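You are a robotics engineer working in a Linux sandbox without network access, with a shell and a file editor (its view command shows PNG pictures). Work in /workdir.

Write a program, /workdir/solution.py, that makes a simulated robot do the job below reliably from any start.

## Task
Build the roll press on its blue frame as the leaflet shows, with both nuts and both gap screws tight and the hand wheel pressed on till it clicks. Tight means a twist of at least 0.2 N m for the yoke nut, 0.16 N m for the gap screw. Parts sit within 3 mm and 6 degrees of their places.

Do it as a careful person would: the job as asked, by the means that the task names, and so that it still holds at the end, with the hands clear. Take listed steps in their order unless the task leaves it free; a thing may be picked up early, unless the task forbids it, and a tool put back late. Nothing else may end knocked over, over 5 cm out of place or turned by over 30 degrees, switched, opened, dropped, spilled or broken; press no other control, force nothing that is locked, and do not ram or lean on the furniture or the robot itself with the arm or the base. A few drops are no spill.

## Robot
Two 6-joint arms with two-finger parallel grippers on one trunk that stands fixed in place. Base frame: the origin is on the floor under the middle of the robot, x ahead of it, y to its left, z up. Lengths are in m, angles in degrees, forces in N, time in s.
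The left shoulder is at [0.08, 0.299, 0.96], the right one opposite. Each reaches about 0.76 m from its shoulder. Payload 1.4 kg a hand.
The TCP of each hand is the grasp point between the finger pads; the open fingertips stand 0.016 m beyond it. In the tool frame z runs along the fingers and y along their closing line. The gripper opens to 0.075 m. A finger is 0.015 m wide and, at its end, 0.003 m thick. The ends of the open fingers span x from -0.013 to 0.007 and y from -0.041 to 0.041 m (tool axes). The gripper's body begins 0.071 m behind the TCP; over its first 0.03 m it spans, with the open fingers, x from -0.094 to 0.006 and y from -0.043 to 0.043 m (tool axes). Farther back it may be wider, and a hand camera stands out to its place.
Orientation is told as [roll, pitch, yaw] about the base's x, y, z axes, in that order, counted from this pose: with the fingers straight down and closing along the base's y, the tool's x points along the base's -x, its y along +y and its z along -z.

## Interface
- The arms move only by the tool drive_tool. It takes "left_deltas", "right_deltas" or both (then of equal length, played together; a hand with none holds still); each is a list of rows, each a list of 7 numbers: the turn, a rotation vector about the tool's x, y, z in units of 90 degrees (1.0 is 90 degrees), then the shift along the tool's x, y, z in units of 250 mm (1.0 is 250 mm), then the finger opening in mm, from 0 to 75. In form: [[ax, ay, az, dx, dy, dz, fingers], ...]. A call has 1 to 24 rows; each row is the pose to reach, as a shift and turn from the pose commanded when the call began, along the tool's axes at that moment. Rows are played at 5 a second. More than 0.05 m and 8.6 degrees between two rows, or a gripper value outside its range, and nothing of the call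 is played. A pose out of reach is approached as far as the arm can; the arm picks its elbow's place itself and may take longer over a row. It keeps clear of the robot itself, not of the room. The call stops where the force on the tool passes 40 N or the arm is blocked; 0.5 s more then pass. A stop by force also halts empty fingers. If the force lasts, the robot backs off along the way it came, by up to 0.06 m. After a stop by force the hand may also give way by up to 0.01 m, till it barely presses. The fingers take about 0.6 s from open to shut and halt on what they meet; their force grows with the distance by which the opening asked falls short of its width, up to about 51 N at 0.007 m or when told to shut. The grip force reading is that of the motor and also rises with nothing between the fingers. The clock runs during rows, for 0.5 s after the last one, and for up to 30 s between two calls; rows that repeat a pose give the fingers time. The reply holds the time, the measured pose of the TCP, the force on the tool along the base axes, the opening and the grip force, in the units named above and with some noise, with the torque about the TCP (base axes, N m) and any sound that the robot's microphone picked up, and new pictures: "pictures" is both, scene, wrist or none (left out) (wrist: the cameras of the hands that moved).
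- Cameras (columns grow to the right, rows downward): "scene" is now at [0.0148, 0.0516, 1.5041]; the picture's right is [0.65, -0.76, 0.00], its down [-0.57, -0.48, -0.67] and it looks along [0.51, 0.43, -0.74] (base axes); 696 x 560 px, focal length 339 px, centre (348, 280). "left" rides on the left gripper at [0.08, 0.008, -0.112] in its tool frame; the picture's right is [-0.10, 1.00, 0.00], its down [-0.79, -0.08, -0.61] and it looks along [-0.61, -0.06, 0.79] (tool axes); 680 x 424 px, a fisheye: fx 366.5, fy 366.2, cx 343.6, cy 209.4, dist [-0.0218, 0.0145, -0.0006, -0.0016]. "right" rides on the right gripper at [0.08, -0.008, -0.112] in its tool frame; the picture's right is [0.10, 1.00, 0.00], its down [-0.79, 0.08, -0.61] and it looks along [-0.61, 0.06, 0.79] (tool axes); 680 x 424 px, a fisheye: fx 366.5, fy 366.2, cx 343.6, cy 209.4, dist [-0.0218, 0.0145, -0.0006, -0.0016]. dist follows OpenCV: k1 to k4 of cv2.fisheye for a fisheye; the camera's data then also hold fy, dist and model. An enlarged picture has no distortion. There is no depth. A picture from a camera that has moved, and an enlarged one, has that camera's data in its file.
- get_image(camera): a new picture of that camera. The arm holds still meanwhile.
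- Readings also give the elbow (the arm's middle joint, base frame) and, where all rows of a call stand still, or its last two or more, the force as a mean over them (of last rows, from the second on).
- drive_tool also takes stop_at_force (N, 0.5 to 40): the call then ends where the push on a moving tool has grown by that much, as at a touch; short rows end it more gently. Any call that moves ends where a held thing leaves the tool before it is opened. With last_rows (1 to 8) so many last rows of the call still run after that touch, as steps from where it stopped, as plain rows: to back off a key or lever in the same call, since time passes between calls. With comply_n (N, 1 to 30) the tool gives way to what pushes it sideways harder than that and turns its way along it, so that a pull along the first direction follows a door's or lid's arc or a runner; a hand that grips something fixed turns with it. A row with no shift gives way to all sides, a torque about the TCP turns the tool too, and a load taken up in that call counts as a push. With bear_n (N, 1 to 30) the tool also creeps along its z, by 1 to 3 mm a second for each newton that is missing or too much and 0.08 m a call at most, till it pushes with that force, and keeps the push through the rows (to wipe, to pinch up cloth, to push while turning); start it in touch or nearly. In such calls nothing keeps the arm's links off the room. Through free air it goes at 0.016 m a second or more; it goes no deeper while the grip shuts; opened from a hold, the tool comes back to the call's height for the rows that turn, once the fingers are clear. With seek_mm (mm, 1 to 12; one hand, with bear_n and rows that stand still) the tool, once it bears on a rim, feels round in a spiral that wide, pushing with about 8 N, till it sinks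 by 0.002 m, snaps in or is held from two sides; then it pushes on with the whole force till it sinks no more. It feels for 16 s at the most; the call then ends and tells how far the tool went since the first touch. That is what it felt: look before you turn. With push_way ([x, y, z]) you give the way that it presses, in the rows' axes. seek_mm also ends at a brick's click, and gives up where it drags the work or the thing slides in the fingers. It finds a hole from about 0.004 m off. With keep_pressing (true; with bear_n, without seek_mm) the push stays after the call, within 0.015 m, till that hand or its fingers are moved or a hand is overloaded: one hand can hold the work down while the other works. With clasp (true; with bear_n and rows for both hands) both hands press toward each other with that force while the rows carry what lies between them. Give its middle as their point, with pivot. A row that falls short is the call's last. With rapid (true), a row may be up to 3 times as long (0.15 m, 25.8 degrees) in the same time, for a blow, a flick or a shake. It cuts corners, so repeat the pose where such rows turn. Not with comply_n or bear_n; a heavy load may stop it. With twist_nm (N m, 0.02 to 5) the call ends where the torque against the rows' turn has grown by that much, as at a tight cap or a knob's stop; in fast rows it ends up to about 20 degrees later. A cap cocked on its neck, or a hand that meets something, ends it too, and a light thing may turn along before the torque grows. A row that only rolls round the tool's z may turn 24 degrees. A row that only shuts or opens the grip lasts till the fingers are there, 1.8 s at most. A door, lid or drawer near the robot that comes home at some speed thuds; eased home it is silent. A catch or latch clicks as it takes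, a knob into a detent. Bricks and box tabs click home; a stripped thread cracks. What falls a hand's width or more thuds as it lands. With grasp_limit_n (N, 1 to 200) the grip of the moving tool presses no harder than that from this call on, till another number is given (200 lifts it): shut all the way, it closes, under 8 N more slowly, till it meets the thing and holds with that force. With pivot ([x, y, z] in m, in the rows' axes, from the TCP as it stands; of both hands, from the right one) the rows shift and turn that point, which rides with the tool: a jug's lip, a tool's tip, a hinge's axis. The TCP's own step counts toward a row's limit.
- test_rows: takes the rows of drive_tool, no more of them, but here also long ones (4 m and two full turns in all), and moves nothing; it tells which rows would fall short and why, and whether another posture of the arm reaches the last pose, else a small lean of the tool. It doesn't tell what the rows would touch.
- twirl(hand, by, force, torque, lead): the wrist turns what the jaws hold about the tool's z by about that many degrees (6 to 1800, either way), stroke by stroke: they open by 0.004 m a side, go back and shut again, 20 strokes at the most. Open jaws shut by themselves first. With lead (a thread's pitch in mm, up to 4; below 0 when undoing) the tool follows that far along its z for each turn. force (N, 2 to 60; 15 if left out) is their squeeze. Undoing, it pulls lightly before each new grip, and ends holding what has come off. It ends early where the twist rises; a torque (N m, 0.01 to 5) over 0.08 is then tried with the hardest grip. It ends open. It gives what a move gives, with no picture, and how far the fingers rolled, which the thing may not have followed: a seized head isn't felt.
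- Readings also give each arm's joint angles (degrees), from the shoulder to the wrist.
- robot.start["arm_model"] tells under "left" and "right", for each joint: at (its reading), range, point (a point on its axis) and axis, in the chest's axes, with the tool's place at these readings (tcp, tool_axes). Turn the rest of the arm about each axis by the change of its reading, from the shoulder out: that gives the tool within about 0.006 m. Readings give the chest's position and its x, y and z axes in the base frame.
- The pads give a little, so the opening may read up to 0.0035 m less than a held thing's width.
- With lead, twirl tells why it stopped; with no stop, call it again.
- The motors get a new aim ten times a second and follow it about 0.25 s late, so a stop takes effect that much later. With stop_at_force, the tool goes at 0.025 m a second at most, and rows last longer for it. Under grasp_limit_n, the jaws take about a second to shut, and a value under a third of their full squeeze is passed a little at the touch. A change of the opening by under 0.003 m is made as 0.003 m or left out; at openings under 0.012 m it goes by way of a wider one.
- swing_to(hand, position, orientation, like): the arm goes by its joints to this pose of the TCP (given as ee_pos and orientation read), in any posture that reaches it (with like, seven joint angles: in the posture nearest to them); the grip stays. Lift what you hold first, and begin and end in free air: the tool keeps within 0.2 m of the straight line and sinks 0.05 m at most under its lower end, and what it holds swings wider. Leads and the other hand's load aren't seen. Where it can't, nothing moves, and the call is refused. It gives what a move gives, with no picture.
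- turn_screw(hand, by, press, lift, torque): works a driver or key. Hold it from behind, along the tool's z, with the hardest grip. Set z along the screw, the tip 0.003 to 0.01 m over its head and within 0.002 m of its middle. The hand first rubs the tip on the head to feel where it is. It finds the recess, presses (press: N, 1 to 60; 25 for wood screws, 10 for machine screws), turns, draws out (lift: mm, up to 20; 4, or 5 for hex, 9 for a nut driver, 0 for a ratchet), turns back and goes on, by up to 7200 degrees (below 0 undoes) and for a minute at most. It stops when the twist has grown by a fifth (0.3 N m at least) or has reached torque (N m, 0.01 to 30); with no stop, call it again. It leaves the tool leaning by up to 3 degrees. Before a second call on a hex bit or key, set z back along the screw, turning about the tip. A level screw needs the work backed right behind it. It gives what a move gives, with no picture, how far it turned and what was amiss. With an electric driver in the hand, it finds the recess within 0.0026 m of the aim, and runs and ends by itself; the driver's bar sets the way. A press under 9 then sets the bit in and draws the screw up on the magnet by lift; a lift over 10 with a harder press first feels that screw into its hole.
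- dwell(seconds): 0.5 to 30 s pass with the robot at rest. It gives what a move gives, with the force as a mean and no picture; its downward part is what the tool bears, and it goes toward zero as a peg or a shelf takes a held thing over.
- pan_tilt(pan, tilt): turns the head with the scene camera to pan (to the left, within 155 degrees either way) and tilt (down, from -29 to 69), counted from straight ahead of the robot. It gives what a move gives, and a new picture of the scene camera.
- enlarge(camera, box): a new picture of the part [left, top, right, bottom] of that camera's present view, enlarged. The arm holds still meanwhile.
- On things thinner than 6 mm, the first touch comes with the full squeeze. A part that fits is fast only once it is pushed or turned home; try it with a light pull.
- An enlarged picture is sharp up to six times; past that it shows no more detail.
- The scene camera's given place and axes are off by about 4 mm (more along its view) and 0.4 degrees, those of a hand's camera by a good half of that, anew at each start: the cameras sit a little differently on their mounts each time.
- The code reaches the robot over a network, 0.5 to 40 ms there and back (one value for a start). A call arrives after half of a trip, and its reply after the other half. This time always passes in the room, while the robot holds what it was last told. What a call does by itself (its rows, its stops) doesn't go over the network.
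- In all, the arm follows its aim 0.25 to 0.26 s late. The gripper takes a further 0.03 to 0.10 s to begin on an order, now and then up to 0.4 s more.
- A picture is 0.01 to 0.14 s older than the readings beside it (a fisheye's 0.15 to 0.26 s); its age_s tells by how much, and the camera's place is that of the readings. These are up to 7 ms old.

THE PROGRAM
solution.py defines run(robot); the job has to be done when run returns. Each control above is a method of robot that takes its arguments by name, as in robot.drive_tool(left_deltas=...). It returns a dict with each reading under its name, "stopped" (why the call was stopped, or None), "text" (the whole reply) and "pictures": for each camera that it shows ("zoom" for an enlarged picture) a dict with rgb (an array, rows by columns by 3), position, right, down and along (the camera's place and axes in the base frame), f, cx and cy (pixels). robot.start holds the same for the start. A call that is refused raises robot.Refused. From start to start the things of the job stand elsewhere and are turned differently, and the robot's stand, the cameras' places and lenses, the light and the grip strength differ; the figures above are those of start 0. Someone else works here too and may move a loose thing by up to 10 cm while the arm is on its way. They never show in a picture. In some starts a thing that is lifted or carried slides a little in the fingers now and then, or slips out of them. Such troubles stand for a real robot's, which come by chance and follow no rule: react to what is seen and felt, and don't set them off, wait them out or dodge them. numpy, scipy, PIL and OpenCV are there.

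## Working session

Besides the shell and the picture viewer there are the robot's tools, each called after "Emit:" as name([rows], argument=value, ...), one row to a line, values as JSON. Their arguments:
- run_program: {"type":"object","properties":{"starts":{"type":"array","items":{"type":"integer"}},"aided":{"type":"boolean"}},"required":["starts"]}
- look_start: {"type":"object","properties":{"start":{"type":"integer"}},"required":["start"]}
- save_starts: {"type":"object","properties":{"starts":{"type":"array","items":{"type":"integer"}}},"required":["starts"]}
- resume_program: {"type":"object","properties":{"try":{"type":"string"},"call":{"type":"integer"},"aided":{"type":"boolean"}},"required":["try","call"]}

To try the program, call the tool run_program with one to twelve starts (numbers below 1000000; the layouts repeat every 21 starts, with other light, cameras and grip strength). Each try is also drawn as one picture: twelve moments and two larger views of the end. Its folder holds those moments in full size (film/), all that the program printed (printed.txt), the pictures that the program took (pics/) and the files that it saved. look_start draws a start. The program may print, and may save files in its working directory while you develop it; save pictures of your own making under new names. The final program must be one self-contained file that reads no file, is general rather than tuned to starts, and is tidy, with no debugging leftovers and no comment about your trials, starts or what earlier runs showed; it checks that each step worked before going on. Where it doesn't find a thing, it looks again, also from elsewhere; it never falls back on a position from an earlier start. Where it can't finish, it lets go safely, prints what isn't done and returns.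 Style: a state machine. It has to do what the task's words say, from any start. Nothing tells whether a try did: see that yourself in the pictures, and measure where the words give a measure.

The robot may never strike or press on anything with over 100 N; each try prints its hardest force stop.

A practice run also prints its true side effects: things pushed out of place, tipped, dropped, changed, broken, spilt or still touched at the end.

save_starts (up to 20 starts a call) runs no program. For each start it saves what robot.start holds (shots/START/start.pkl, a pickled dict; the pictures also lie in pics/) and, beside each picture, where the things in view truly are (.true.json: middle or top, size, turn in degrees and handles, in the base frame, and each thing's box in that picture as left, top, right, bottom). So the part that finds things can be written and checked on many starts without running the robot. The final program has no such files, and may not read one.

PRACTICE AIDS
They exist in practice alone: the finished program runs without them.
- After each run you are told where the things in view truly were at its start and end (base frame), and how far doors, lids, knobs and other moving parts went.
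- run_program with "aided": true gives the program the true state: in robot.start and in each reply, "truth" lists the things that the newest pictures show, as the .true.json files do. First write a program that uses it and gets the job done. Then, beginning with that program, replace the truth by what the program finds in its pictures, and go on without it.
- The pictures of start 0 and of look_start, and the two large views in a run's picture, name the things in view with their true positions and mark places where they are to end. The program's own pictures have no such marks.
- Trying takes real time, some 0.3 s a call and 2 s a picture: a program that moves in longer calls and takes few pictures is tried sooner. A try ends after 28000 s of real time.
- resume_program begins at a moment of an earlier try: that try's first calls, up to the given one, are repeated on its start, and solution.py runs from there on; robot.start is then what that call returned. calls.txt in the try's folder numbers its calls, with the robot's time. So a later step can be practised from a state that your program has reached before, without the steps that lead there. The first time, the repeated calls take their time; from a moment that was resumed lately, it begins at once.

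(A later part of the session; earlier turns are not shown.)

```bash
cd /workdir && cat src/a_geom.py src/b_shape.py src/c_models.py
```

```text
from functools import lru_cache

import cv2
import numpy as np
from scipy.spatial.transform import Rotation

MM = 0.001
DEG = np.pi / 180
EX, EY, EZ = np.eye(3)


# ---------------------------------------------------------------- poses

def unit(v):
    v = np.asarray(v, float)
    return v / np.maximum(np.linalg.norm(v, axis=-1, keepdims=True), 1e-12)


def norm(v):
    return float(np.linalg.norm(v))


def rot(v):
    return cv2.Rodrigues(np.array(v, float))[0]


def rotvec(R):
    return Rotation.from_matrix(R).as_rotvec()


def pose(p=(0, 0, 0), R=None):
    T = np.eye(4)
    T[:3, 3] = p
    if R is not None:
        T[:3, :3] = R
    return T


def inv(T):
    return pose(-T[:3, :3].T @ T[:3, 3], T[:3, :3].T)


def apply(T, P):
    return np.asarray(P, float) @ T[:3, :3].T + T[:3, 3]


def step_pose(T, d):
    """T moved by the shift d[:3] and the turn d[3:], both in its own axes."""
    return T @ pose(d[:3], rot(d[3:]))


def pose_step(A, B):
    """The step that takes A to B."""
    D = inv(A) @ B
    return np.r_[D[:3, 3], rotvec(D[:3, :3])]


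def blend(A, B, s):
    return step_pose(A, s * pose_step(A, B))


def shifted(T, v):
    return pose(v) @ T


def turned(T, point, turn):
    """T turned by the rotation vector `turn` about a line through `point`."""
    return pose(point, rot(turn)) @ pose(-np.asarray(point)) @ T


def heading(T):
    return float(np.arctan2(T[1, 0] - T[0, 1], T[0, 0] + T[1, 1]))


def wrap(a, period=2 * np.pi):
    return (a + period / 2) % period - period / 2


def skew(v):
    return np.array([[0, -v[2], v[1]], [v[2], 0, -v[0]], [-v[1], v[0], 0.0]])
# ---------------------------------------------------------------- shapes

COLOURS = ["blue", "bronze", "yellow", "red", "white", "black", "green", "steel"]
FREE = -1  # owner of an edge that is kept although it lies on a solid: the rim of a hole


class Shape:
    """A union of convex solids, given in mm, with sample points on their edges."""

    def __init__(self, spacing):
        self.spacing = spacing
        self.solids = []
        self.rows = []
        self.corners = []
        self.wires = []

    def _count(self, length):
        return max(1, int(length / self.spacing + 0.513))

    def _sample(self, P, T, n1, n2, radius, colour, tube=0, owner=None):
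        """Edge points between two faces, or (tube) points on the axis of a cylinder, for one of its sides."""
        n = len(P)
        full = [np.broadcast_to(np.asarray(a, float), (n, 3)) for a in (P, T, n1, n2)]
        tail = [radius, COLOURS.index(colour), tube, len(self.solids) if owner is None else owner]
        self.rows.append(np.hstack(full + [np.broadcast_to(tail, (n, 4))]))

    def edge(self, a, b, n1, n2, radius, colour, owner=None):
        a, b = np.asarray(a, float), np.asarray(b, float)
        length = norm(b - a)
        along = (b - a) / length
        trim = min(0.2 * length, 0.5 + radius)
        n = self._count(length)
        s = trim + (length - 2 * trim) * (np.arange(n) + 0.5) / n
        inward = radius * (n1 + n2) / (1 + n1 @ n2)
        self._sample(a + s[:, None] * along - inward, along, n1, n2, radius, colour, 0, owner)

    def hull(self, low, high, colour, radius=0.0, edges=True):
        """The convex solid between two polygons whose corners correspond."""
        low, high = np.asarray(low, float), np.asarray(high, float)
        middle = (low.mean(0) + high.mean(0)) / 2
        n = len(low)

        def face(a, b, c):
            normal = unit(np.cross(b - a, c - a))
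            return normal if normal @ (a - middle) > 0 else -normal

        caps = [face(*low[:3]), face(*high[:3])]
        sides = [face(low[i], low[(i + 1) % n], high[i]) for i in range(n)]
        for i in range(n if edges else 0):
            j = (i + 1) % n
            self.edge(low[i], low[j], caps[0], sides[i], radius, colour)
            self.edge(high[i], high[j], caps[1], sides[i], radius, colour)
            self.edge(low[i], high[i], sides[i - 1], sides[i], radius, colour)
        normals = np.array(caps + sides)
        corners = np.vstack([low, high])
        self.solids.append((normals, (corners @ normals.T).max(0)))
        self.corners.append(corners)
        self.wires += [*zip(low, high), *zip(corners, np.vstack([np.roll(low, 1, 0), np.roll(high, 1, 0)]))]

    def prism(self, outline, z0, z1, colour, radius=0.0, edges=True, axes=(0, 1, 2)):
        ends = []
        for z in (z0, z1):
            P = np.zeros((len(outline), 3))
            P[:, list(axes)] = np.c_[outline, np.full(len(outline), z)]
            ends.append(P)
        self.hull(*ends, colour, radius, edges)

    def box(self, x, y, z, colour, radius=0.0, edges=True):
        outline = [(x[0], y[0]), (x[1], y[0]), (x[1], y[1]), (x[0], y[1])]
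        self.prism(outline, min(z), max(z), colour, radius, edges)

    def ring(self, centre, axis, r, cap, side, colour, arc=(0, 360), owner=None):
        """A circular edge between faces whose normals are given as (outward, axial)."""
        axis = np.asarray(axis, float)
        u = np.roll(np.abs(axis), 1)
        v = np.cross(np.abs(axis), u)
        n = max(6, self._count(1.3 * r * (arc[1] - arc[0]) * DEG))
        a = (arc[0] + (arc[1] - arc[0]) * (np.arange(n) + 0.5) / n)[:, None] * DEG
        out = np.cos(a) * u + np.sin(a) * v
        normals = [unit(k[0] * out + k[1] * axis) for k in (cap, side)]
        self._sample(centre + r * out, np.cross(axis, out), *normals, 0.0, colour, 0, owner)

    def rod(self, base, axis, length, r, colour, chamfer=(0, 0), edges=True):
        """A cylinder from `base` along one of the axes, with chamfered ends."""
        base, axis = np.asarray(base, float), np.asarray(axis, float)
        if edges:
            for at, c, sign in ((0, chamfer[0], -1), (length, chamfer[1], 1)):
                self.ring(base + at * axis, axis, r - c, (0, sign), (1, sign * (c > 0)), colour)
                if c > 0:
                    self.ring(base + (at - sign * c) * axis, axis, r, (1, sign), (1, 0), colour)
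            n = self._count(length)
            s = chamfer[0] + (length - sum(chamfer)) * (np.arange(n) + 0.5) / n
            for side in (-1, 1):
                self._sample(base + s[:, None] * axis, axis, axis, axis, r, colour, side)
        u = np.roll(np.abs(axis), 1)
        a = np.arange(12)[:, None] * 30 * DEG
        rim = (r - 0.3 * max(chamfer)) * (np.cos(a) * u + np.sin(a) * np.cross(axis, u))
        self.hull(base + rim, base + length * axis + rim, colour, edges=False)

    def star(self, base, axis, length, r, notch, lobes, colour):
        """A disc with a zigzag rim."""
        base, axis = np.asarray(base, float), np.asarray(axis, float)
        u = np.roll(np.abs(axis), 1)
        k = np.arange(2 * lobes)[:, None]
        rim = (r - notch * (k % 2)) * (np.cos(k * np.pi / lobes) * u + np.sin(k * np.pi / lobes) * np.cross(axis, u))
        sides = unit(np.cross(np.roll(rim, -1, 0) - rim, axis))
        for i, (a, b) in enumerate(zip(base + rim, base + np.roll(rim, -1, 0))):
            self.edge(a, b, -axis, sides[i], 0, colour, FREE)
            self.edge(a + length * axis, b + length * axis, axis, sides[i], 0, colour, FREE)
            if i % 2 == 0:
                self.edge(a, a + length * axis, sides[i - 1], sides[i], 0, colour, FREE)
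        core = rim[::2] * (1 - 0.8 * notch / r)
        self.hull(base + core, base + length * axis + core, colour, edges=False)

    def done(self):
        """Convert to metres and drop the samples that lie on or in another solid."""
        self.normals = np.vstack([n for n, _ in self.solids])
        self.offsets = np.concatenate([d for _, d in self.solids]) * MM
        self.first = np.cumsum([0] + [len(d) for _, d in self.solids[:-1]])
        self.corners = [c * MM for c in self.corners]
        self.cloud = np.vstack(self.corners)
        self.skin = np.vstack([np.linspace(a, b, 2 + int(norm(b - a) / 4)) for a, b in self.wires]) * MM
        self.low, self.high = self.cloud.min(0), self.cloud.max(0)
        self.middle = (self.low + self.high) / 2
        self.size = np.linalg.norm(self.cloud - self.middle, axis=1).max()
        rows = np.vstack(self.rows) if self.rows else np.zeros((0, 16))
        rows[:, :3] *= MM
        rows[:, 12] *= MM
        depth = self.depths(rows[:, :3] + rows[:, 12:13] * unit(rows[:, 6:9] + rows[:, 9:12]) * (rows[:, 14:15] == 0))
        own = rows[:, 15].astype(int)[:, None] == np.arange(len(self.solids))
        rows = rows[(np.where(own, 1, depth).min(1) > 0.11 * MM) | (rows[:, 14] != 0) | (rows[:, 15] == FREE)]
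        self.P, self.T, self.n1, self.n2 = (rows[:, i:i + 3] for i in (0, 3, 6, 9))
        self.radius, self.colour, self.tube = rows[:, 12], rows[:, 13].astype(int), rows[:, 14]
        return self

    def depths(self, P):
        """For each point and solid: about how far outside the point lies (below 0: inside)."""
        if len(P) == 0:
            return np.zeros((0, len(self.solids)))
        return np.maximum.reduceat(P @ self.normals.T - self.offsets, self.first, axis=1)

    def distance(self, P, cap):
        """About how far the nearest of the points lies outside, up to `cap`."""
        near = ((P > self.low - cap) & (P < self.high + cap)).all(1)
        return self.depths(P[near]).min(initial=cap)

    def crossings(self, eye, P, grow):
        """Where the rays from `eye` (0) through the points (1) enter each solid; inf if they miss."""
        slope = (P - eye) @ self.normals.T
        room = self.offsets + grow - self.normals @ eye
        t = room / np.where(np.abs(slope) < 1e-12, 1e-12, slope)
        enter = np.maximum.reduceat(np.where(slope < 0, t, 0), self.first, axis=1)
        leave = np.minimum.reduceat(np.where(slope < 0, np.inf, t), self.first, axis=1)
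        return np.where(enter < leave, enter, np.inf)

    def hides(self, eye, P, grow):
        return self.crossings(eye, P, grow).min(1) < 1

    def outline(self, eye):
        """The edge points seen from `eye`: place, tangent, outward normal, colour, and whether on a contour."""
        view = unit(eye - self.P)
        f1, f2 = (self.n1 * view).sum(1), (self.n2 * view).sum(1)
        tube = self.tube != 0
        contour = tube | ((f1 > 0) != (f2 > 0))
        crease = ~tube & (f1 > 0.12) & (f2 > 0.12)
        side = unit(np.cross(self.T, view))
        sign = np.where(tube, self.tube, np.sign((side * (self.n1 + self.n2)).sum(1)))
        side *= sign[:, None]
        toward = eye - self.P
        toward -= self.T * (toward * self.T).sum(1)[:, None]
        lean = np.clip(self.radius / np.maximum(np.linalg.norm(toward, axis=1), 1e-6), 0, 1)[:, None]
        out = np.where(contour[:, None], side * np.sqrt(1 - lean ** 2) + unit(toward) * lean, unit(self.n1 + self.n2))
        P = self.P + self.radius[:, None] * out
        index = np.flatnonzero(contour | crease)
        probe = P[index] + 0.45 * MM * out[index] + 0.3 * MM * view[index]
        probe += (0.45 * self.radius[index] * ~tube[index])[:, None] * out[index]
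        index = index[~self.hides(eye, probe, -0.1 * MM)]
        return P[index], self.T[index], side[index], self.colour[index], contour[index], index
# ---------------------------------------------------------------- the press and its parts
# Frame axes: x from its front to its back, y toward the gears, z up from the bench. Sizes in mm.

STAND_Y, STUD_X, BLOCK_X = 66.0, 25.7, 46.0
SILL_TOP, POST_TOP, STUD_TOP, PIN_TOP, BLOCK_TOP, PEG_TOP = 31.0, 105.0, 127.0, 115.5, 35.2, 45.0
HALF_HIGH, DOUBLE_HIGH, YOKE_HIGH, NUT_HIGH, SCREW_HIGH, KNOB_FOOT = 17.8, 34.3, 12.0, 18.0, 53.0, 39.3
SHAFT_END, HUB_END = 102.0, 32.8


def mirrored(a, b):
    return [(a, b), (-b, -a)]


def polygon(n, r, centre=(0, 0)):
    a = np.arange(n) * 2 * np.pi / n
    return np.c_[np.cos(a), np.sin(a)] * r + centre


def frame_shape():
    s = Shape(2.5)
    s.box((-69.4, 69.4), (-104.7, 104.7), (0, 12.3), "blue", 1.5)
    for y in mirrored(57.1, 74.9):
        s.box((-35.8, 35.8), y, (12.3, SILL_TOP), "blue", 1.8)
        for x in mirrored(15.7, 35.8):
            s.box(x, y, (SILL_TOP, POST_TOP), "blue", 1.8)
    for x in mirrored(35.9, 56.1):
        s.box(x, (-22, 22), (12.3, BLOCK_TOP), "blue", 2.5)
    for i in (-1, 1):
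        for j in (-1, 1):
            top, chamfer = (PIN_TOP, 1.5) if i == j else (STUD_TOP, 1.0)
            s.rod((i * STUD_X, j * STAND_Y, POST_TOP), EZ, top - POST_TOP, 3.88, "steel", (0, chamfer))
            s.rod((i * BLOCK_X, j * 11, BLOCK_TOP), EZ, PEG_TOP - BLOCK_TOP, 2.95, "steel", (0, 1))
            s.prism(polygon(6, 7, (i * 58, j * 93)), 12.3, 18.5, "steel")
    return s.done()


def bearing_shape(high, groove_up, groove_down):
    s = Shape(1.2)
    a, w, g = 15.0, 12.6, 7.4
    s.box((-g, g), (-w, w), (g * groove_down, high - g * groove_up), "bronze", edges=False)
    for x in mirrored(g, a):
        s.box(x, (-w, w), (0, high), "bronze", edges=False)
    for z, up, grooved, arc in ((high, 1, groove_up, (100, 260)), (0, -1, groove_down, (-80, 80))):
        for i in (-1, 1):
            s.edge((i * a, -9.7, z), (i * a, 9.7, z), up * EZ, i * EX, 0, "bronze", FREE)
            for x in mirrored(g, a) if grooved else [(-a, a)]:
                s.edge((x[0], i * w, z), (x[1], i * w, z), up * EZ, i * EY, 0, "bronze", FREE)
            if grooved:
                s.edge((i * g, -w, z), (i * g, w, z), up * EZ, -i * EX, 0, "bronze", FREE)
                s.ring(np.array([0, i * w, z]), EY, g, (0, i), (-1, 0), "bronze", arc, FREE)
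    for x in mirrored(a, 19.6):
        for y in mirrored(9.7, w):
            s.box(x, y, (0, high), "bronze")
    return s.done()


def roll_shape(long_end):
    s = Shape(1.6)
    s.rod((0, -35, 0), EY, 70, 16.4, "steel")
    for i in (-1, 1):
        s.rod((0, i * 35, 0), i * EY, 17.7, 9, "steel")
        s.rod((0, i * 52.7, 0), i * EY, 28.3, 6.8, "steel")
    s.rod((0, 81, 0), EY, 9, 17.9, "black")
    if long_end:
        s.rod((0, -81, 0), -EY, SHAFT_END - 81, 6, "steel", (0, 1))
    return s.done()


def shaft_shape():
    s = Shape(1.0)
    s.rod((0, -86, 0), -EY, SHAFT_END - 86, 6, "steel", (0, 1))
    return s.done()


def yoke_shape():
    s = Shape(1.8)
    x, c = 35.9, 3.2
    for a, b in mirrored(54, 78):
        outline = [(-x, a + c), (c - x, a), (x - c, a), (x, a + c), (x, b - c), (x - c, b), (c - x, b), (-x, b - c)]
        s.prism(outline, 0, YOKE_HIGH, "yellow", 0.8)
        for hole in (-STUD_X, 0, STUD_X):
            s.ring(np.array([hole, (a + b) / 2, YOKE_HIGH - 1.5]), EZ, 4.6, (0, 1), (-1, 0), "yellow", owner=FREE)
    s.box((-12.1, 12.1), (-54, 54), (0, YOKE_HIGH), "yellow", 0.8)
    return s.done()


def nut_shape():
    s = Shape(1.0)
    s.rod((0, 0, 0), EZ, 6.5, 7.3, "bronze")
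    s.rod((0, 0, 6.5), EZ, NUT_HIGH - 6.5, 11.6, "bronze")
    s.ring(np.array([0, 0, NUT_HIGH]), EZ, 4.5, (0, 1), (-1, 0), "bronze", owner=FREE)
    return s.done()


def screw_shape():
    s = Shape(1.2)
    s.rod((0, 0, 0), EZ, KNOB_FOOT, 3.9, "steel", (0.8, 0))
    s.star((0, 0, KNOB_FOOT), EZ, SCREW_HIGH - KNOB_FOOT, 15.6, 1.65, 12, "red")
    return s.done()


def table_shape():
    s = Shape(1.5)
    s.box((-10, 10), (-20, 20), (0, 27.8), "white", 0.1)
    s.box((-20.9, 20.9), (-27, 27), (27.8, 30.8), "white", 0.2)
    for y in mirrored(24, 27):
        s.box((-20.9, 20.9), y, (30.8, 36.8), "white", 0.2)
    return s.done()


def wheel_shape():
    s = Shape(1.5)
    s.star((0, 0, 0), EY, 14, 31.2, 3, 14, "black")
    s.rod((0, 14, 0), EY, HUB_END - 14, 12, "black")
    s.rod((0, 0, 0), -EY, 1.6, 10, "steel")
    return s.done()


def block_shape(*boxes):
    s = Shape(3.0)
    for box in boxes:
        s.box(*box, "green", edges=False)
    return s.done()


FRAME, SHAFT = frame_shape(), shaft_shape()
SHAPES = {"lower half": bearing_shape(HALF_HIGH, True, False), "upper half": bearing_shape(HALF_HIGH, False, True),
          "double": bearing_shape(DOUBLE_HIGH, True, True), "lower roll": roll_shape(False),
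          "upper roll": roll_shape(True), "yoke": yoke_shape(), "nut": nut_shape(), "screw": screw_shape(),
          "table": table_shape(), "wheel": wheel_shape()}
# The green stands, about the spot on the bench under the part that they hold.
RACK = block_shape(((-36, 36), (-55, 55), (0, 5)), *[((-36, 36), y, (5, 23)) for y in mirrored(38, 50)],
                   *[(x, y, (23, 35)) for x in mirrored(10, 36) for y in mirrored(38, 50)])
STANDS = {"lower roll": RACK, "upper roll": RACK, "screw": block_shape(((-19, 19), (-19, 19), (0, 26))),
          "wheel": block_shape(((-28, 28), (-20, 34), (0, 4)), ((-27, 27), (-7, 21), (4, 18)))}
LEAFLET = block_shape(((160, 320), (-200, 290), (0, 280)))  # the room that it may take up behind the frame
CHEST = block_shape(((-175, 175), (-435, 435), (840, 905)))  # in the robot's base frame

# Cross sections of a finger in tool axes: z, x from and to, inner and outer face beyond the half opening.
FINGER = [(16, -5, 7, 0, 3), (0, -20, 7, 0.4, 7), (-20, -39, 8, 1.2, 18), (-38, -58, 9, 2, 31), (-53, -95, 9, 3, 31)]


def hand_shape(hand, opening, with_camera=True):
    """The gripper in tool axes, for an opening in m."""
    return gripper_shape(hand, round(opening / MM) / 2, with_camera)


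@lru_cache(maxsize=None)
def gripper_shape(hand, h, with_camera):
    s = Shape(3.0)
    for i in (-1, 1):
        cuts = [[(x, i * (h + y), z) for x, y in ((x0, y0), (x1, y0), (x1, y1), (x0, y1))] for z, x0, x1, y0, y1 in FINGER]
        for a, b in zip(cuts, cuts[1:]):
            s.hull(a, b, "black", edges=False)
    wide = max(46, h + 31)
    s.box((-95, 9), (-wide, wide), (-66, -53), "black", edges=False)
    s.box((-95, 9), (-46, 46), (-88, -66), "black", edges=False)
    s.box((-93, -15), (-29, 29), (-150, -88), "black", edges=False)
    s.box((-82, -6), (-38, 38), (-215, -150), "black", edges=False)
    if with_camera:
        y = 7.5 * SIDE[hand]
        s.box((-15, 75), (y - 5, y + 5), (-129, -119), "black", edges=False)
        s.prism(polygon(4, 16, (83, -124)), y - 12, y + 12, "black", edges=False, axes=(0, 2, 1))
    return s.done()
```

```bash
cd /workdir && cat src/d_vision.py src/e_arm.py src/f_arm.py
```

```text
# ---------------------------------------------------------------- pictures

class View:
    """A picture with its camera; `T` is the camera's pose in whatever frame the caller works in."""

    def __init__(self, picture, T=None):
        self.rgb = np.ascontiguousarray(picture["rgb"])
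        axes = np.array([picture[k] for k in ("right", "down", "along")], float).T
        self.told = pose(picture["position"], Rotation.from_matrix(axes).as_matrix())
        self.T = self.told if T is None else T
        self.f = np.array([picture["f"], picture.get("fy", picture["f"])], float)
        self.centre = np.array([picture["cx"], picture["cy"]], float) - 0.5
        self.dist = picture.get("dist")
        self.extent = np.array(self.rgb.shape[1::-1])
        self.cache = {}

    def at(self, T):
        other = View.__new__(View)
        other.__dict__.update(self.__dict__, T=T)
        return other

    def project(self, P):
        C = apply(inv(self.T), P)
        if self.dist is None:
            return C[..., :2] / np.maximum(C[..., 2:], 1e-3) * self.f + self.centre
        r = np.maximum(np.linalg.norm(C[..., :2], axis=-1, keepdims=True), 1e-9)
        a = np.arctan2(r, C[..., 2:])
        bent = a * np.polyval(np.r_[np.asarray(self.dist)[::-1], 1], np.minimum(a, 1.4) ** 2)
        return C[..., :2] / r * bent * self.f + self.centre

    def rays(self, uv):
        xy = (np.asarray(uv, float) - self.centre) / self.f
        if self.dist is None:
            return unit(np.concatenate([xy, np.ones_like(xy[..., :1])], -1)) @ self.T[:3, :3].T
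        bent = np.maximum(np.linalg.norm(xy, axis=-1, keepdims=True), 1e-9)
        a = bent
        for _ in range(5):
            a = bent / np.polyval(np.r_[np.asarray(self.dist)[::-1], 1], a ** 2)
        return np.concatenate([xy / bent * np.sin(a), np.cos(a)], -1) @ self.T[:3, :3].T

    def on_level(self, uv, z):
        d = self.rays(uv)
        return self.T[:3, 3] + d * (z - self.T[2, 3]) / np.minimum(d[..., 2:], -1e-3)

    def inside(self, uv, margin=0):
        return ((uv >= margin) & (uv <= self.extent - 1 - margin)).all(-1)

    def smooth(self, blur):
        if blur not in self.cache:
            self.cache[blur] = cv2.GaussianBlur(self.rgb.astype(np.float32), (0, 0), blur)
        return self.cache[blur]


def sample(image, uv):
    flat = uv.reshape(len(uv), -1, 2).astype(np.float32)
    values = cv2.remap(image, flat, None, cv2.INTER_LINEAR, borderMode=cv2.BORDER_REPLICATE)
    return values.reshape(uv.shape[:-1] + image.shape[2:])


def ramp(x, low, high):
    return np.clip((x - low) / (high - low), 0, 1)


def likeness(rgb, colour):
    """How much each pixel looks like the named material, from 0 to 1."""
    r, g, b = np.moveaxis(rgb, -1, 0)
    total = r + g + b + 20
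    if colour == "blue":
        return ramp((b - 0.65 * r - 0.35 * g) / total, 0.09, 0.17)
    if colour == "bronze":
        return ramp((r - b) / total, 0.09, 0.17) * ramp(g / (r + 5), 0.33, 0.43)
    if colour == "yellow":
        return ramp((g - b) / total, 0.13, 0.23) * ramp((r - g) / total, -0.04, 0.0)
    if colour == "red":
        return ramp((r - 1.7 * g) / total, 0.03, 0.13) * ramp((g - b) / total, 0.14, 0.09)
    if colour == "green":
        return ramp((g - 0.75 * r - 0.25 * b) / total, 0.05, 0.1) * ramp((g - b) / total, -0.01, 0.02)
    grey = ramp((np.maximum(np.maximum(r, g), b) - np.minimum(np.minimum(r, g), b)) / total, 0.16, 0.1)
    if colour == "grey":
        return grey
    if colour == "white":
        return grey * ramp(total, 200, 300)
    if colour == "black":
        return grey * ramp(total, 300, 200)
    return np.ones_like(total)


class Fit:
    """A fitted pose with its information matrix and the share of the outline that the pictures confirm."""

    def __init__(self, T, info, share=0.0, merit=0.0, count=0):
        self.T, self.info, self.share, self.merit, self.count = T, info, share, merit, count


def seen_edges(shape, T, view, blockers):
    """The shape's outline in a picture: points, pixels, outward normals, colours, contour flags."""
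    eye = view.T[:3, 3]
    P, along, side, colour, contour, index = shape.outline(apply(inv(T), eye))
    world = apply(T, P)
    uv = view.project(world)
    tangent = view.project(apply(T, P + 1e-4 * along)) - uv
    across = view.project(apply(T, P + 1e-4 * side)) - uv
    keep = view.inside(uv, 4) & (np.linalg.norm(tangent, axis=1) > 0.25 * np.linalg.norm(across, axis=1))
    for other, place, grow in blockers:
        if keep.any():
            back = inv(place)
            keep[keep] = ~other.hides(apply(back, eye), apply(back, world[keep]), grow)
    normal = unit(tangent[:, ::-1] * [1, -1])
    normal *= np.sign((normal * across).sum(1))[:, None]
    return P[keep], uv[keep], normal[keep], colour[keep], contour[keep], index[keep]


def edge_strength(view, uv, normal, colour, contour, reach):
    """The strength of a fitting edge at steps along each normal, and those steps in pixels."""
    pitch = max(0.5, reach / 12)
    steps = np.arange(-np.ceil(reach / pitch) - 4, np.ceil(reach / pitch) + 5) * pitch
    lanes = np.array([-1.5, 0, 1.5])[:, None, None] * max(1, pitch) * (normal[:, ::-1] * [1, -1])[:, None, None, :]
    where = uv[:, None, None, :] + lanes + steps[:, None] * normal[:, None, None, :]
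    profile = sample(view.smooth(0.7 if pitch < 1 else 1.5), where).mean(1)
    change = profile[:, 2:] - profile[:, :-2]
    grey = change.mean(-1, keepdims=True)
    level = profile[:, 1:-1].mean(-1) + 40
    strength = np.sqrt(3 * grey[..., 0] ** 2 + 4 * ((change - grey) ** 2).sum(-1)) / level / min(2 * pitch, 2.0)
    for c in np.unique(colour):
        rows = colour == c
        like = likeness(profile[rows], COLOURS[c])
        strength[rows, 3:-3] *= 0.1 + 0.9 * cv2.blur(like, (3, 1))[:, :-8]
    return strength[:, 3:-3], steps[4:-4]


def nearest_edges(view, uv, normal, colour, contour, reach):
    """For each point the offset of the likeliest edge along its normal, and a weight for it."""
    strength, steps = edge_strength(view, uv, normal, colour, contour, reach)
    mid = strength[:, 1:-1]
    peak = (mid >= strength[:, :-2]) & (mid > strength[:, 2:])
    merit = np.sqrt(mid) * peak * np.exp(-0.5 * (steps[1:-1] / (0.6 * reach)) ** 2)
    k = merit.argmax(1)
    rows = np.arange(len(k))
    a, b, c = (strength[rows, k + i] for i in range(3))
    offset = steps[k + 1] + (steps[1] - steps[0]) * np.clip(0.5 * (a - c) / np.minimum(a - 2 * b + c, -1e-9), -0.5, 0.5)
    weight = ramp(b, 0.03, 0.16) * peak[rows, k] * np.where(contour, 1.0, 0.25)
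    return offset, weight


def pixel_slopes(view, T, P, normal):
    """How the points move along their normals with a step of the pose."""
    uv = view.project(apply(T, P))
    J = np.stack([((view.project(apply(T, P + 1e-5 * e)) - uv) * normal).sum(1) * 1e5 for e in np.eye(3)], 1)
    return np.hstack([J, np.cross(P, J)])


def spread(shift_mm, turn_deg):
    """An information matrix from standard deviations."""
    return np.diag(np.r_[np.broadcast_to(shift_mm, 3) * MM, np.broadcast_to(turn_deg, 3) * DEG] ** -2.0)


def fit_pose(shape, T0, info0, views, blockers=(), reach=8.0, start=None):
    """Lay the shape's outline on the edges in the views, with the prior pose T0; reach is in pixels."""
    T = T0 if start is None else start
    reaches = [r for r in (32, 20, 13, 8, 5) if r < 0.8 * reach]
    for r in [reach] + reaches + [3.0, 2.5]:
        found = []
        for view in views:
            P, uv, normal, colour, contour, _ = seen_edges(shape, T, view, blockers)
            if len(P):
                offset, weight = nearest_edges(view, uv, normal, colour, contour, r)
                found.append((pixel_slopes(view, T, P, normal), offset, weight, contour))
        if not found:
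            return Fit(T0, info0)
        J, offset, weight, contour = (np.concatenate(x) for x in zip(*found))
        scale = max(0.6, r / 5)
        prior = pose_step(T0, T)
        d = np.zeros(6)
        for k in (2.5, 1.8, 1.3, 1.0, 1.0):
            w = weight / (1 + ((offset - J @ d) / (k * scale)) ** 2) ** 2 / (3 * scale) ** 2
            info = info0 + J.T @ (J * w[:, None])
            d = np.linalg.solve(info, J.T @ (w * offset) - info0 @ prior)
        T = step_pose(T, d)
    agree = np.minimum(weight * np.where(contour, 1, 4) * 1.5, 1) / (1 + ((offset - J @ d) / 1.0) ** 4)
    share = agree[contour].sum() / (contour.sum() + 5)
    return Fit(T, info, share, agree.sum() / (len(agree) + 10), int(agree[contour].sum()))


def coarse_maps(view, pitch):
    """The picture shrunk by `pitch`: its colours, and the direction and strength of its edges."""
    if ("coarse", pitch) not in view.cache:
        small = cv2.resize(view.smooth(0.7), None, fx=1 / pitch, fy=1 / pitch, interpolation=cv2.INTER_AREA)
        level = cv2.blur(small.mean(-1), (3, 3))[..., None] + 40
        gx, gy = (cv2.Sobel(small, cv2.CV_32F, i, 1 - i) / level for i in (1, 0))
        doubled = cv2.GaussianBlur(np.dstack([(gx * gx - gy * gy).sum(-1), 2 * (gx * gy).sum(-1)]), (0, 0), 0.7)
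        doubled /= np.linalg.norm(doubled, axis=-1, keepdims=True) + 0.15
        colours = np.dstack([likeness(small, colour) for colour in COLOURS])
        view.cache["coarse", pitch] = colours, doubled
    return view.cache["coarse", pitch]


def best_slide(view, things, blockers, reach, pitch, points=90):
    """The shift of the picture, in pixels, that lays the outlines of (shape, pose) best on its edges."""
    found = [seen_edges(shape, T, view, blockers) for shape, T in things]
    uv, normal, colour, contour = (np.concatenate([f[i] for f in found]) for i in (1, 2, 3, 4))
    if contour.sum() < 12:
        return np.zeros(2), 0.0
    pick = np.flatnonzero(contour)
    pick = pick[np.linspace(0, len(pick) - 1, min(points, len(pick))).astype(int)]
    pitch = max(1.0, round(2 * pitch) / 2)
    uv, normal, colour = (uv[pick] + 0.5) / pitch - 0.5, normal[pick], colour[pick, None]
    colours, doubled = coarse_maps(view, pitch)
    steps = np.arange(-int(reach / pitch), int(reach / pitch) + 1)
    grid = np.stack(np.meshgrid(steps, steps), -1).reshape(-1, 2)

    def cells(offset):
        at = np.rint(uv + offset * normal).astype(int)[:, None] + grid
        return np.clip(at[..., 1], 0, len(colours) - 1), np.clip(at[..., 0], 0, colours.shape[1] - 1)

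    wanted = np.c_[normal[:, 0] ** 2 - normal[:, 1] ** 2, 2 * normal[:, 0] * normal[:, 1]]
    edge = np.maximum((doubled[cells(0)] * wanted[:, None]).sum(-1), 0)
    inner, outer = (colours[cells(offset) + (colour,)] for offset in (-1.5, 2))
    merit = ((0.25 + 0.75 * inner) * edge * 0.7 + 0.3 * inner * (1 - outer)).mean(0)
    merit *= 1 - 0.05 * (grid ** 2).sum(1) / max(1, steps[-1] ** 2)
    return grid[merit.argmax()] * pitch, float(merit.max())


def slid(view, T, shift):
    """The pose T swung about the camera so that it appears shifted by so many pixels."""
    at = np.clip(view.project(T[:3, 3]), 0, view.extent)
    return turned(T, view.T[:3, 3], np.cross(view.rays(at), view.rays(at + shift)))


def search_pose(shape, T, info, view, blockers, search=0.0):
    """Fit a shape that may lie up to `search` metres beside the pose T, and nearer or farther as the prior allows."""
    ray = apply(T, shape.middle) - view.T[:3, 3]
    scale = view.f[0] / norm(ray)
    fits = [fit_pose(shape, T, info, [view], blockers, 2 * MM * scale)]
    if search > 0:
        along = T[:3, :3].T @ unit(ray)
        step = 1.2 * MM * norm(ray) / shape.size
        count = int(np.clip(2.5 * np.sqrt(along @ np.linalg.inv(info)[:3, :3] @ along) / step, 0, 2) + 0.5)
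        pitch = max(search / 16, 0.5 * MM) * scale
        for depth in np.arange(-count, count + 1) * step:
            start = shifted(T, depth * unit(ray))
            start = slid(view, start, best_slide(view, [(shape, start)], blockers, search * scale, pitch)[0])
            fits.append(fit_pose(shape, T, info, [view], blockers, max(3 * pitch, 0.05 * shape.size * scale), start))
    fit = max(fits, key=lambda f: f.merit - 0.004 * pose_step(T, f.T) @ info @ pose_step(T, f.T))
    replay(shape, T, info, view, blockers, search, fit)  # DEV
    return fit
# ---------------------------------------------------------------- arm geometry

SIDE = {"left": 1, "right": -1}
JOINT_RANGE = np.array([[-148, 173], [-88, 118], [2, 175], [-88, 88], [2, 178], [-118, 118]]) * DEG
UPPER_ARM, FOREARM, FOREARM_BEND = 0.264, float(np.hypot(0.245, 0.06)), float(np.arctan2(0.06, 0.245))
TOOL_LEVEL = np.array([[0, 0, 1.0], [0, 1, 0], [-1, 0, 0]])
TOOL_DOWN = np.diag([-1.0, 1, -1])


def shoulder(hand):
    return np.array([0.06, 0.3 * SIDE[hand], 0.96])


def links(hand, q):
    """The frames of the six joints and of the tool, and the joints' axes."""
    s = SIDE[hand]
    chain = [(shoulder(hand), -s * EZ, q[0]), ((0.02, 0, 0), EY, q[1]), ((0, 0, 0.264), EY, q[2] - np.pi / 2),
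             ((0.245, 0, 0.06), EY, q[3]), ((0.074, 0, 0), s * EZ, q[4] - np.pi / 2), ((0, 0, 0), -s * EX, q[5])]
    T, frames, axes = np.eye(4), [], []
    for p, axis, angle in chain:
        T = T @ pose(p, rot(axis * angle))
        frames.append(T)
        axes.append(T[:3, :3] @ axis)
    return frames + [T @ pose((0.1663, 0, -0.044), TOOL_LEVEL)], np.array(axes)


def forward(hand, q):
    return links(hand, q)[0][-1]


def jacobian(hand, q):
    frames, axes = links(hand, q)
    arms = frames[-1][:3, 3] - np.array([f[:3, 3] for f in frames[:-1]])
    return np.hstack([np.cross(axes, arms), axes]).T


def inverse(hand, T):
    """The joint angles for a tool pose, and the distance from shoulder to wrist that it takes."""
    s = SIDE[hand]
    wrist = apply(T, (-0.044, 0, -0.1663)) - shoulder(hand)
    swing = np.arctan2(wrist[1], wrist[0])
    M = rot(-swing * EZ) @ T[:3, :3] @ TOOL_LEVEL.T
    pitch = np.arctan2(-M[2, 0], M[0, 0])
    u, v = np.hypot(*wrist[:2]) - 0.02 - 0.074 * np.cos(pitch), wrist[2] + 0.074 * np.sin(pitch)
    span = float(np.hypot(u, v))
    inner = np.arccos(np.clip((UPPER_ARM ** 2 + FOREARM ** 2 - span ** 2) / (2 * UPPER_ARM * FOREARM), -1, 1))
    lift = np.arctan2(u, v) - np.arccos(np.clip((UPPER_ARM ** 2 + span ** 2 - FOREARM ** 2) / (2 * UPPER_ARM * span), -1, 1))
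    elbow = np.pi - inner + FOREARM_BEND
    q = [-s * swing, lift, elbow, pitch - lift - elbow + np.pi / 2,
         np.pi / 2 + s * np.arcsin(np.clip(M[1, 0], -1, 1)), -s * np.arctan2(-M[1, 2], M[1, 1])]
    return np.array(q), span


def tool_axes(tilt, bearing):
    """Fingers leaning by `tilt` from straight down toward the direction `bearing`, closing level."""
    return rot(bearing * EZ) @ rot(-tilt * EY) @ TOOL_DOWN


def read_pose(reply, hand):
    R = Rotation.from_euler("xyz", reply[hand + "_orientation"], degrees=True).as_matrix()
    return pose(reply[hand + "_ee_pos"], R @ TOOL_DOWN)


def told_orientation(T):
    return Rotation.from_matrix(T[:3, :3] @ TOOL_DOWN).as_euler("xyz", degrees=True).tolist()


def read_joints(reply, hand):
    """The motor angles, sharpened by the finer readings of the tool's and the elbow's place."""
    told = np.delete(reply[hand + "_joint angles"], 2) * DEG
    T, q = read_pose(reply, hand), told.copy()
    for _ in range(2):
        frames, axes = links(hand, q)
        elbow = np.zeros((3, 6))
        for j in range(2):
            elbow[:, j] = np.cross(axes[j], frames[2][:3, 3] - frames[j][:3, 3])
        J = jacobian(hand, q)
        A = np.vstack([J[:3] / (0.07 * MM), J[3:] / (0.04 * DEG), elbow / (0.4 * MM), np.eye(6) / (0.04 * DEG)])
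        b = np.r_[(T[:3, 3] - frames[-1][:3, 3]) / (0.07 * MM), rotvec(T[:3, :3] @ frames[-1][:3, :3].T) / (0.04 * DEG),
                  (reply[hand + "_elbow"] - frames[2][:3, 3]) / (0.4 * MM), (told - q) / (0.04 * DEG)]
        q = q + np.linalg.lstsq(A, b, rcond=None)[0]
    return q
# ---------------------------------------------------------------- moving an arm

FRICTION = np.array([0.42, 1.7, 0.65, 1.15, 0.95, 0.85]) * DEG  # how far each joint trails its aim
STIFFNESS = np.array([80.0, 80, 80, 20, 10, 10])  # N m per radian
PLAY = 0.21 * DEG  # half of the first joint's backlash, which no reading shows
SCATTER = np.array([0.15, 0.15, 0.2, 0.2, 0.15, 0.15]) * DEG  # of a joint's smallest moves
STRAIGHTEST = FOREARM_BEND + 15 * DEG

# What the pictures teach about an arm: where its base stands, the errors of its joint readings, the error
# of its camera's mount, and a rest that changes with the posture.
BASE, OFFSETS, LENS, LOCAL = slice(0, 3), slice(3, 9), slice(9, 15), slice(15, 21)
DOUBTS = np.r_[[7 * MM] * 3, [2.5 * DEG] * 6, [2 * MM] * 3, [0.3 * DEG] * 3, [0.8 * MM] * 3, [0.15 * DEG] * 3]


class Arm:
    """One arm in the press frame's coordinates. It aims past each joint's friction, and learns its own errors."""

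    def __init__(self, robot, hand, base):
        self.robot, self.hand, self.base = robot, hand, base
        self.lens = View(robot.start["pictures"][hand])
        self.mount = inv(read_pose(robot.start, hand)) @ self.lens.told
        self.state, self.doubt = np.zeros(len(DOUBTS)), np.diag(DOUBTS ** 2)
        self.q, self.slack = read_joints(robot.start, hand), 0.0
        self.aim, self.aim_known = forward(hand, self.q), False
        self.opening, self.weight = 75 * MM, 0.0
        self.leads = np.array([FRICTION, FRICTION])  # for rising and for falling angles
        self.note(robot.start)

    # ---- where it is

    def angles(self):
        return self.q + self.slack * np.eye(6)[0]

    def tool(self, q=None, state=None):
        q, x = self.angles() if q is None else q, self.state if state is None else state
        return shifted(step_pose(self.base @ forward(self.hand, q + x[OFFSETS]), x[LOCAL]), x[BASE])

    def eye(self, state=None):
        """The camera's pose in tool axes."""
        return step_pose(self.mount, (self.state if state is None else state)[LENS])

    def camera(self, state=None):
        return self.tool(state=state) @ self.eye(state)

    def solve(self, T):
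        """The joint angles for a tool pose, and how far they keep from their limits (below 0: out of reach)."""
        x = self.state
        q, span = inverse(self.hand, inv(self.base) @ step_pose(shifted(T, -x[BASE]), -x[LOCAL]))
        q = q - x[OFFSETS]
        room = min((q - JOINT_RANGE[:, 0]).min(), (JOINT_RANGE[:, 1] - q).min(), q[2] - STRAIGHTEST)
        return q, min(room, 100 * (UPPER_ARM + FOREARM - 1 * MM - span))

    def slopes(self, q, point=None):
        """How a point of the tool and the tool's axes move with the joints, in the frame's axes."""
        J = np.kron(np.eye(2), self.base[:3, :3]) @ jacobian(self.hand, q + self.state[OFFSETS])
        if point is not None:
            J[:3] -= skew(point - self.tool(q)[:3, 3]) @ J[3:]
        return J

    def note(self, reply, way=()):
        q = read_joints(reply, self.hand)
        turns = np.diff([self.q[0], *way, q[0]])
        for turn in turns:
            self.slack = float(np.clip(self.slack - turn, -PLAY, PLAY))
        keep = np.ones(len(DOUBTS))
        keep[LOCAL] = np.exp(-norm(q - self.q))
        self.state = self.state * keep
        self.doubt = self.doubt * np.outer(keep, keep) + np.diag((1 - keep ** 2) * DOUBTS ** 2)
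        self.q, self.width = q, reply[self.hand + "_grip_width"]
        self.wrench = np.kron(np.eye(2), self.base[:3, :3]) @ np.r_[reply[self.hand + "_ft_force"], reply[self.hand + "_ft_torque"]]
        self.reply = reply
        if reply.get("stopped"):
            self.aim, self.aim_known = forward(self.hand, q), False

    # ---- moving

    def swing(self, q):
        """Go by the robot's own path; afterwards its aim is known again."""
        T = forward(self.hand, q)
        reply = self.robot.swing_to(hand=self.hand, position=T[:3, 3].tolist(), orientation=told_orientation(T))
        self.aim, self.aim_known = T, True
        self.note(reply)

    def send(self, aims, way=(), **options):
        """Play aims for the motors, one a row; rows are added where they lie too far apart."""
        last, poses = self.aim, []
        for T in [forward(self.hand, q) for q in aims]:
            step = pose_step(last, T)
            n = int(max(norm(step[:3]) / (48 * MM), norm(step[3:]) / (8.3 * DEG))) + 1
            poses += [step_pose(last, step * (i + 1) / n) for i in range(n)]
            last = T
        for chunk in np.array_split(poses, (len(poses) + 23) // 24):
            steps = [pose_step(self.aim, T) for T in chunk]
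            rows = [[*map(float, s[3:] / (90 * DEG)), *map(float, s[:3] / 0.25), self.opening / MM] for s in steps]
            self.aim = chunk[-1]
            self.note(self.robot.drive_tool(**{self.hand + "_deltas": rows}, **options), way)
            way = ()
            if self.reply["stopped"]:
                break

    def yielding(self, q, push):
        """How far the joints give way to the load in the hand and to a push (force and torque) of the tool."""
        return self.slopes(q).T @ (np.r_[0, 0, self.weight, 0, 0, 0] + push) / STIFFNESS

    def follow(self, route, push=np.zeros(6), free=True, **options):
        """Lead the joints through these angles and leave them free of strain. A free move refines the leads."""
        route = np.vstack([self.angles(), route])
        steps = np.diff(route, axis=0)
        ways = np.sign(steps) * (np.abs(steps) > 0.01 * DEG) * (np.ptp(route, axis=0) > 0.05 * DEG)
        for before, way in zip(ways, ways[1:]):
            way[way == 0] = before[way == 0]
        motors = route[1:] + ways * PLAY * np.eye(6)[0]
        aims = [q + way * np.where(way > 0, *self.leads) + self.yielding(q, push) for q, way in zip(motors, ways)]
        if len(aims) > 1:
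            aims = [aims[0] - steps[0], *aims, aims[-1]]
        self.send([*aims, aims[-1], motors[-1] + self.yielding(motors[-1], np.zeros(6))], motors[:-1, 0], **options)
        trace("follow", self, route=route, ways=ways, push=push, leads=self.leads.copy())  # DEV
        if free and not self.reply["stopped"]:
            stuck = np.abs(self.angles() - route[0]) < 0.04 * DEG
            short = np.clip((motors[-1] - self.q) * ways[-1], -0.5 * DEG, 0.5 * DEG)
            change = (0.6 * short + 0.05 * DEG * stuck) * (1 if len(steps) == 1 else 0.3)
            self.leads += change * np.array([ways[-1] > 0, ways[-1] < 0])
            self.leads = np.clip(self.leads, 0.3 * FRICTION, 1.5 * FRICTION + 0.5 * DEG)

    def line(self, T, stride=12 * MM):
        """The joint angles along the straight way to a pose."""
        start = self.tool()
        step = pose_step(start, T)
        n = int(max(norm(step[:3]) / stride, norm(step[3:]) / (4 * DEG))) + 1
        return [self.solve(step_pose(start, step * (i + 1) / n))[0] for i in range(n)]

    def go(self, T, stride=12 * MM, **options):
        self.follow(self.line(T, stride), **options)

    def miss(self, T, point):
        """The shift of a point that rides with the tool (given at the goal), and the turn, that are left to do."""
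        D = T @ inv(self.tool())
        return np.r_[point - apply(inv(D), point), rotvec(D[:3, :3])]

    def settle(self, T, point, weights, tries=8):
        """Creep up on a pose until the weighted miss is under 1. Each move scatters, so few joints take part."""
        for _ in range(tries):
            error = weights @ self.miss(T, point)
            if norm(error) < 1:
                break
            q = self.angles()
            J = weights @ self.slopes(q, point)
            choices = []
            for code in range(1, 64):
                part = (code >> np.arange(6)) % 2 > 0
                step = np.zeros(6)
                step[part] = np.linalg.lstsq(J[:, part], error, rcond=None)[0]
                scatter = (J[:, part] * (SCATTER + 0.1 * np.abs(step))[part]) ** 2
                choices.append((norm(error - J @ step) ** 2 + 0.15 * scatter.sum(), code, step))
            self.follow([q + min(choices)[2]])
        trace("settled", self, miss=self.miss(T, point), size=norm(weights @ self.miss(T, point)), tries=_)  # DEV
        return norm(weights @ self.miss(T, point))

    def grip(self, opening, **options):
        self.opening = float(np.clip(opening, 0, 75 * MM))
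        row = [0.0] * 6 + [self.opening / MM]
        self.note(self.robot.drive_tool(**{self.hand + "_deltas": [row] * 2}, **options))
        trace("grip", self)  # DEV

    # ---- looking

    def look(self, points=None, least=110):
        """A picture of the hand camera: all of it, or enlarged to the part that holds the points."""
        if points is None:
            picture = self.robot.get_image(camera=self.hand)["pictures"][self.hand]
        else:
            extent = self.lens.extent
            uv = np.clip(self.lens.at(self.camera()).project(points), 0, extent)
            half = np.clip(np.ptp(uv, axis=0).max(), least, extent[1] - 4) / 2
            middle = np.clip((uv.min(0) + uv.max(0)) / 2, half, extent - half)
            box = np.r_[middle - half, middle + half].astype(int).tolist()
            picture = self.robot.enlarge(camera=self.hand, box=box)["pictures"]["zoom"]
        return View(picture, self.camera())

    def locate(self, view, shape, T, doubt, blockers, search=0.0, least=0.3):
        """Fit a thing that stands near the pose T; a good fit also improves the arm's calibration."""
        def apparent(state):
            return view.T @ inv(self.camera(state)) @ T

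        def slopes(state):
            at = apparent(state)
            return np.array([pose_step(at, apparent(state + 1e-6 * e)) for e in np.eye(len(state))]).T * 1e6

        H = slopes(self.state)
        prior = np.linalg.inv(H @ self.doubt @ H.T + doubt)
        fit = search_pose(shape, T, prior, view, blockers, search)
        if fit.share < least:
            return fit
        noise = doubt + np.linalg.inv(fit.info - prior + spread(100, 100)) + np.linalg.inv(spread(0.15, 0.03))
        state = self.state
        for _ in range(3):
            H = slopes(state)
            surprise = np.linalg.solve(H @ self.doubt @ H.T + noise, pose_step(apparent(state), fit.T) + H @ (state - self.state))
            state = self.state + self.doubt @ H.T @ surprise
        trace("locate", self, share=fit.share, step=pose_step(T, fit.T), chi=surprise @ (H @ self.doubt @ H.T + noise) @ surprise)  # DEV
        self.doubt = self.doubt - self.doubt @ H.T @ np.linalg.solve(H @ self.doubt @ H.T + noise, H @ self.doubt)
        self.state = state
        fit.T = self.camera() @ inv(view.T) @ fit.T
        view.T = self.camera()
        return fit
```

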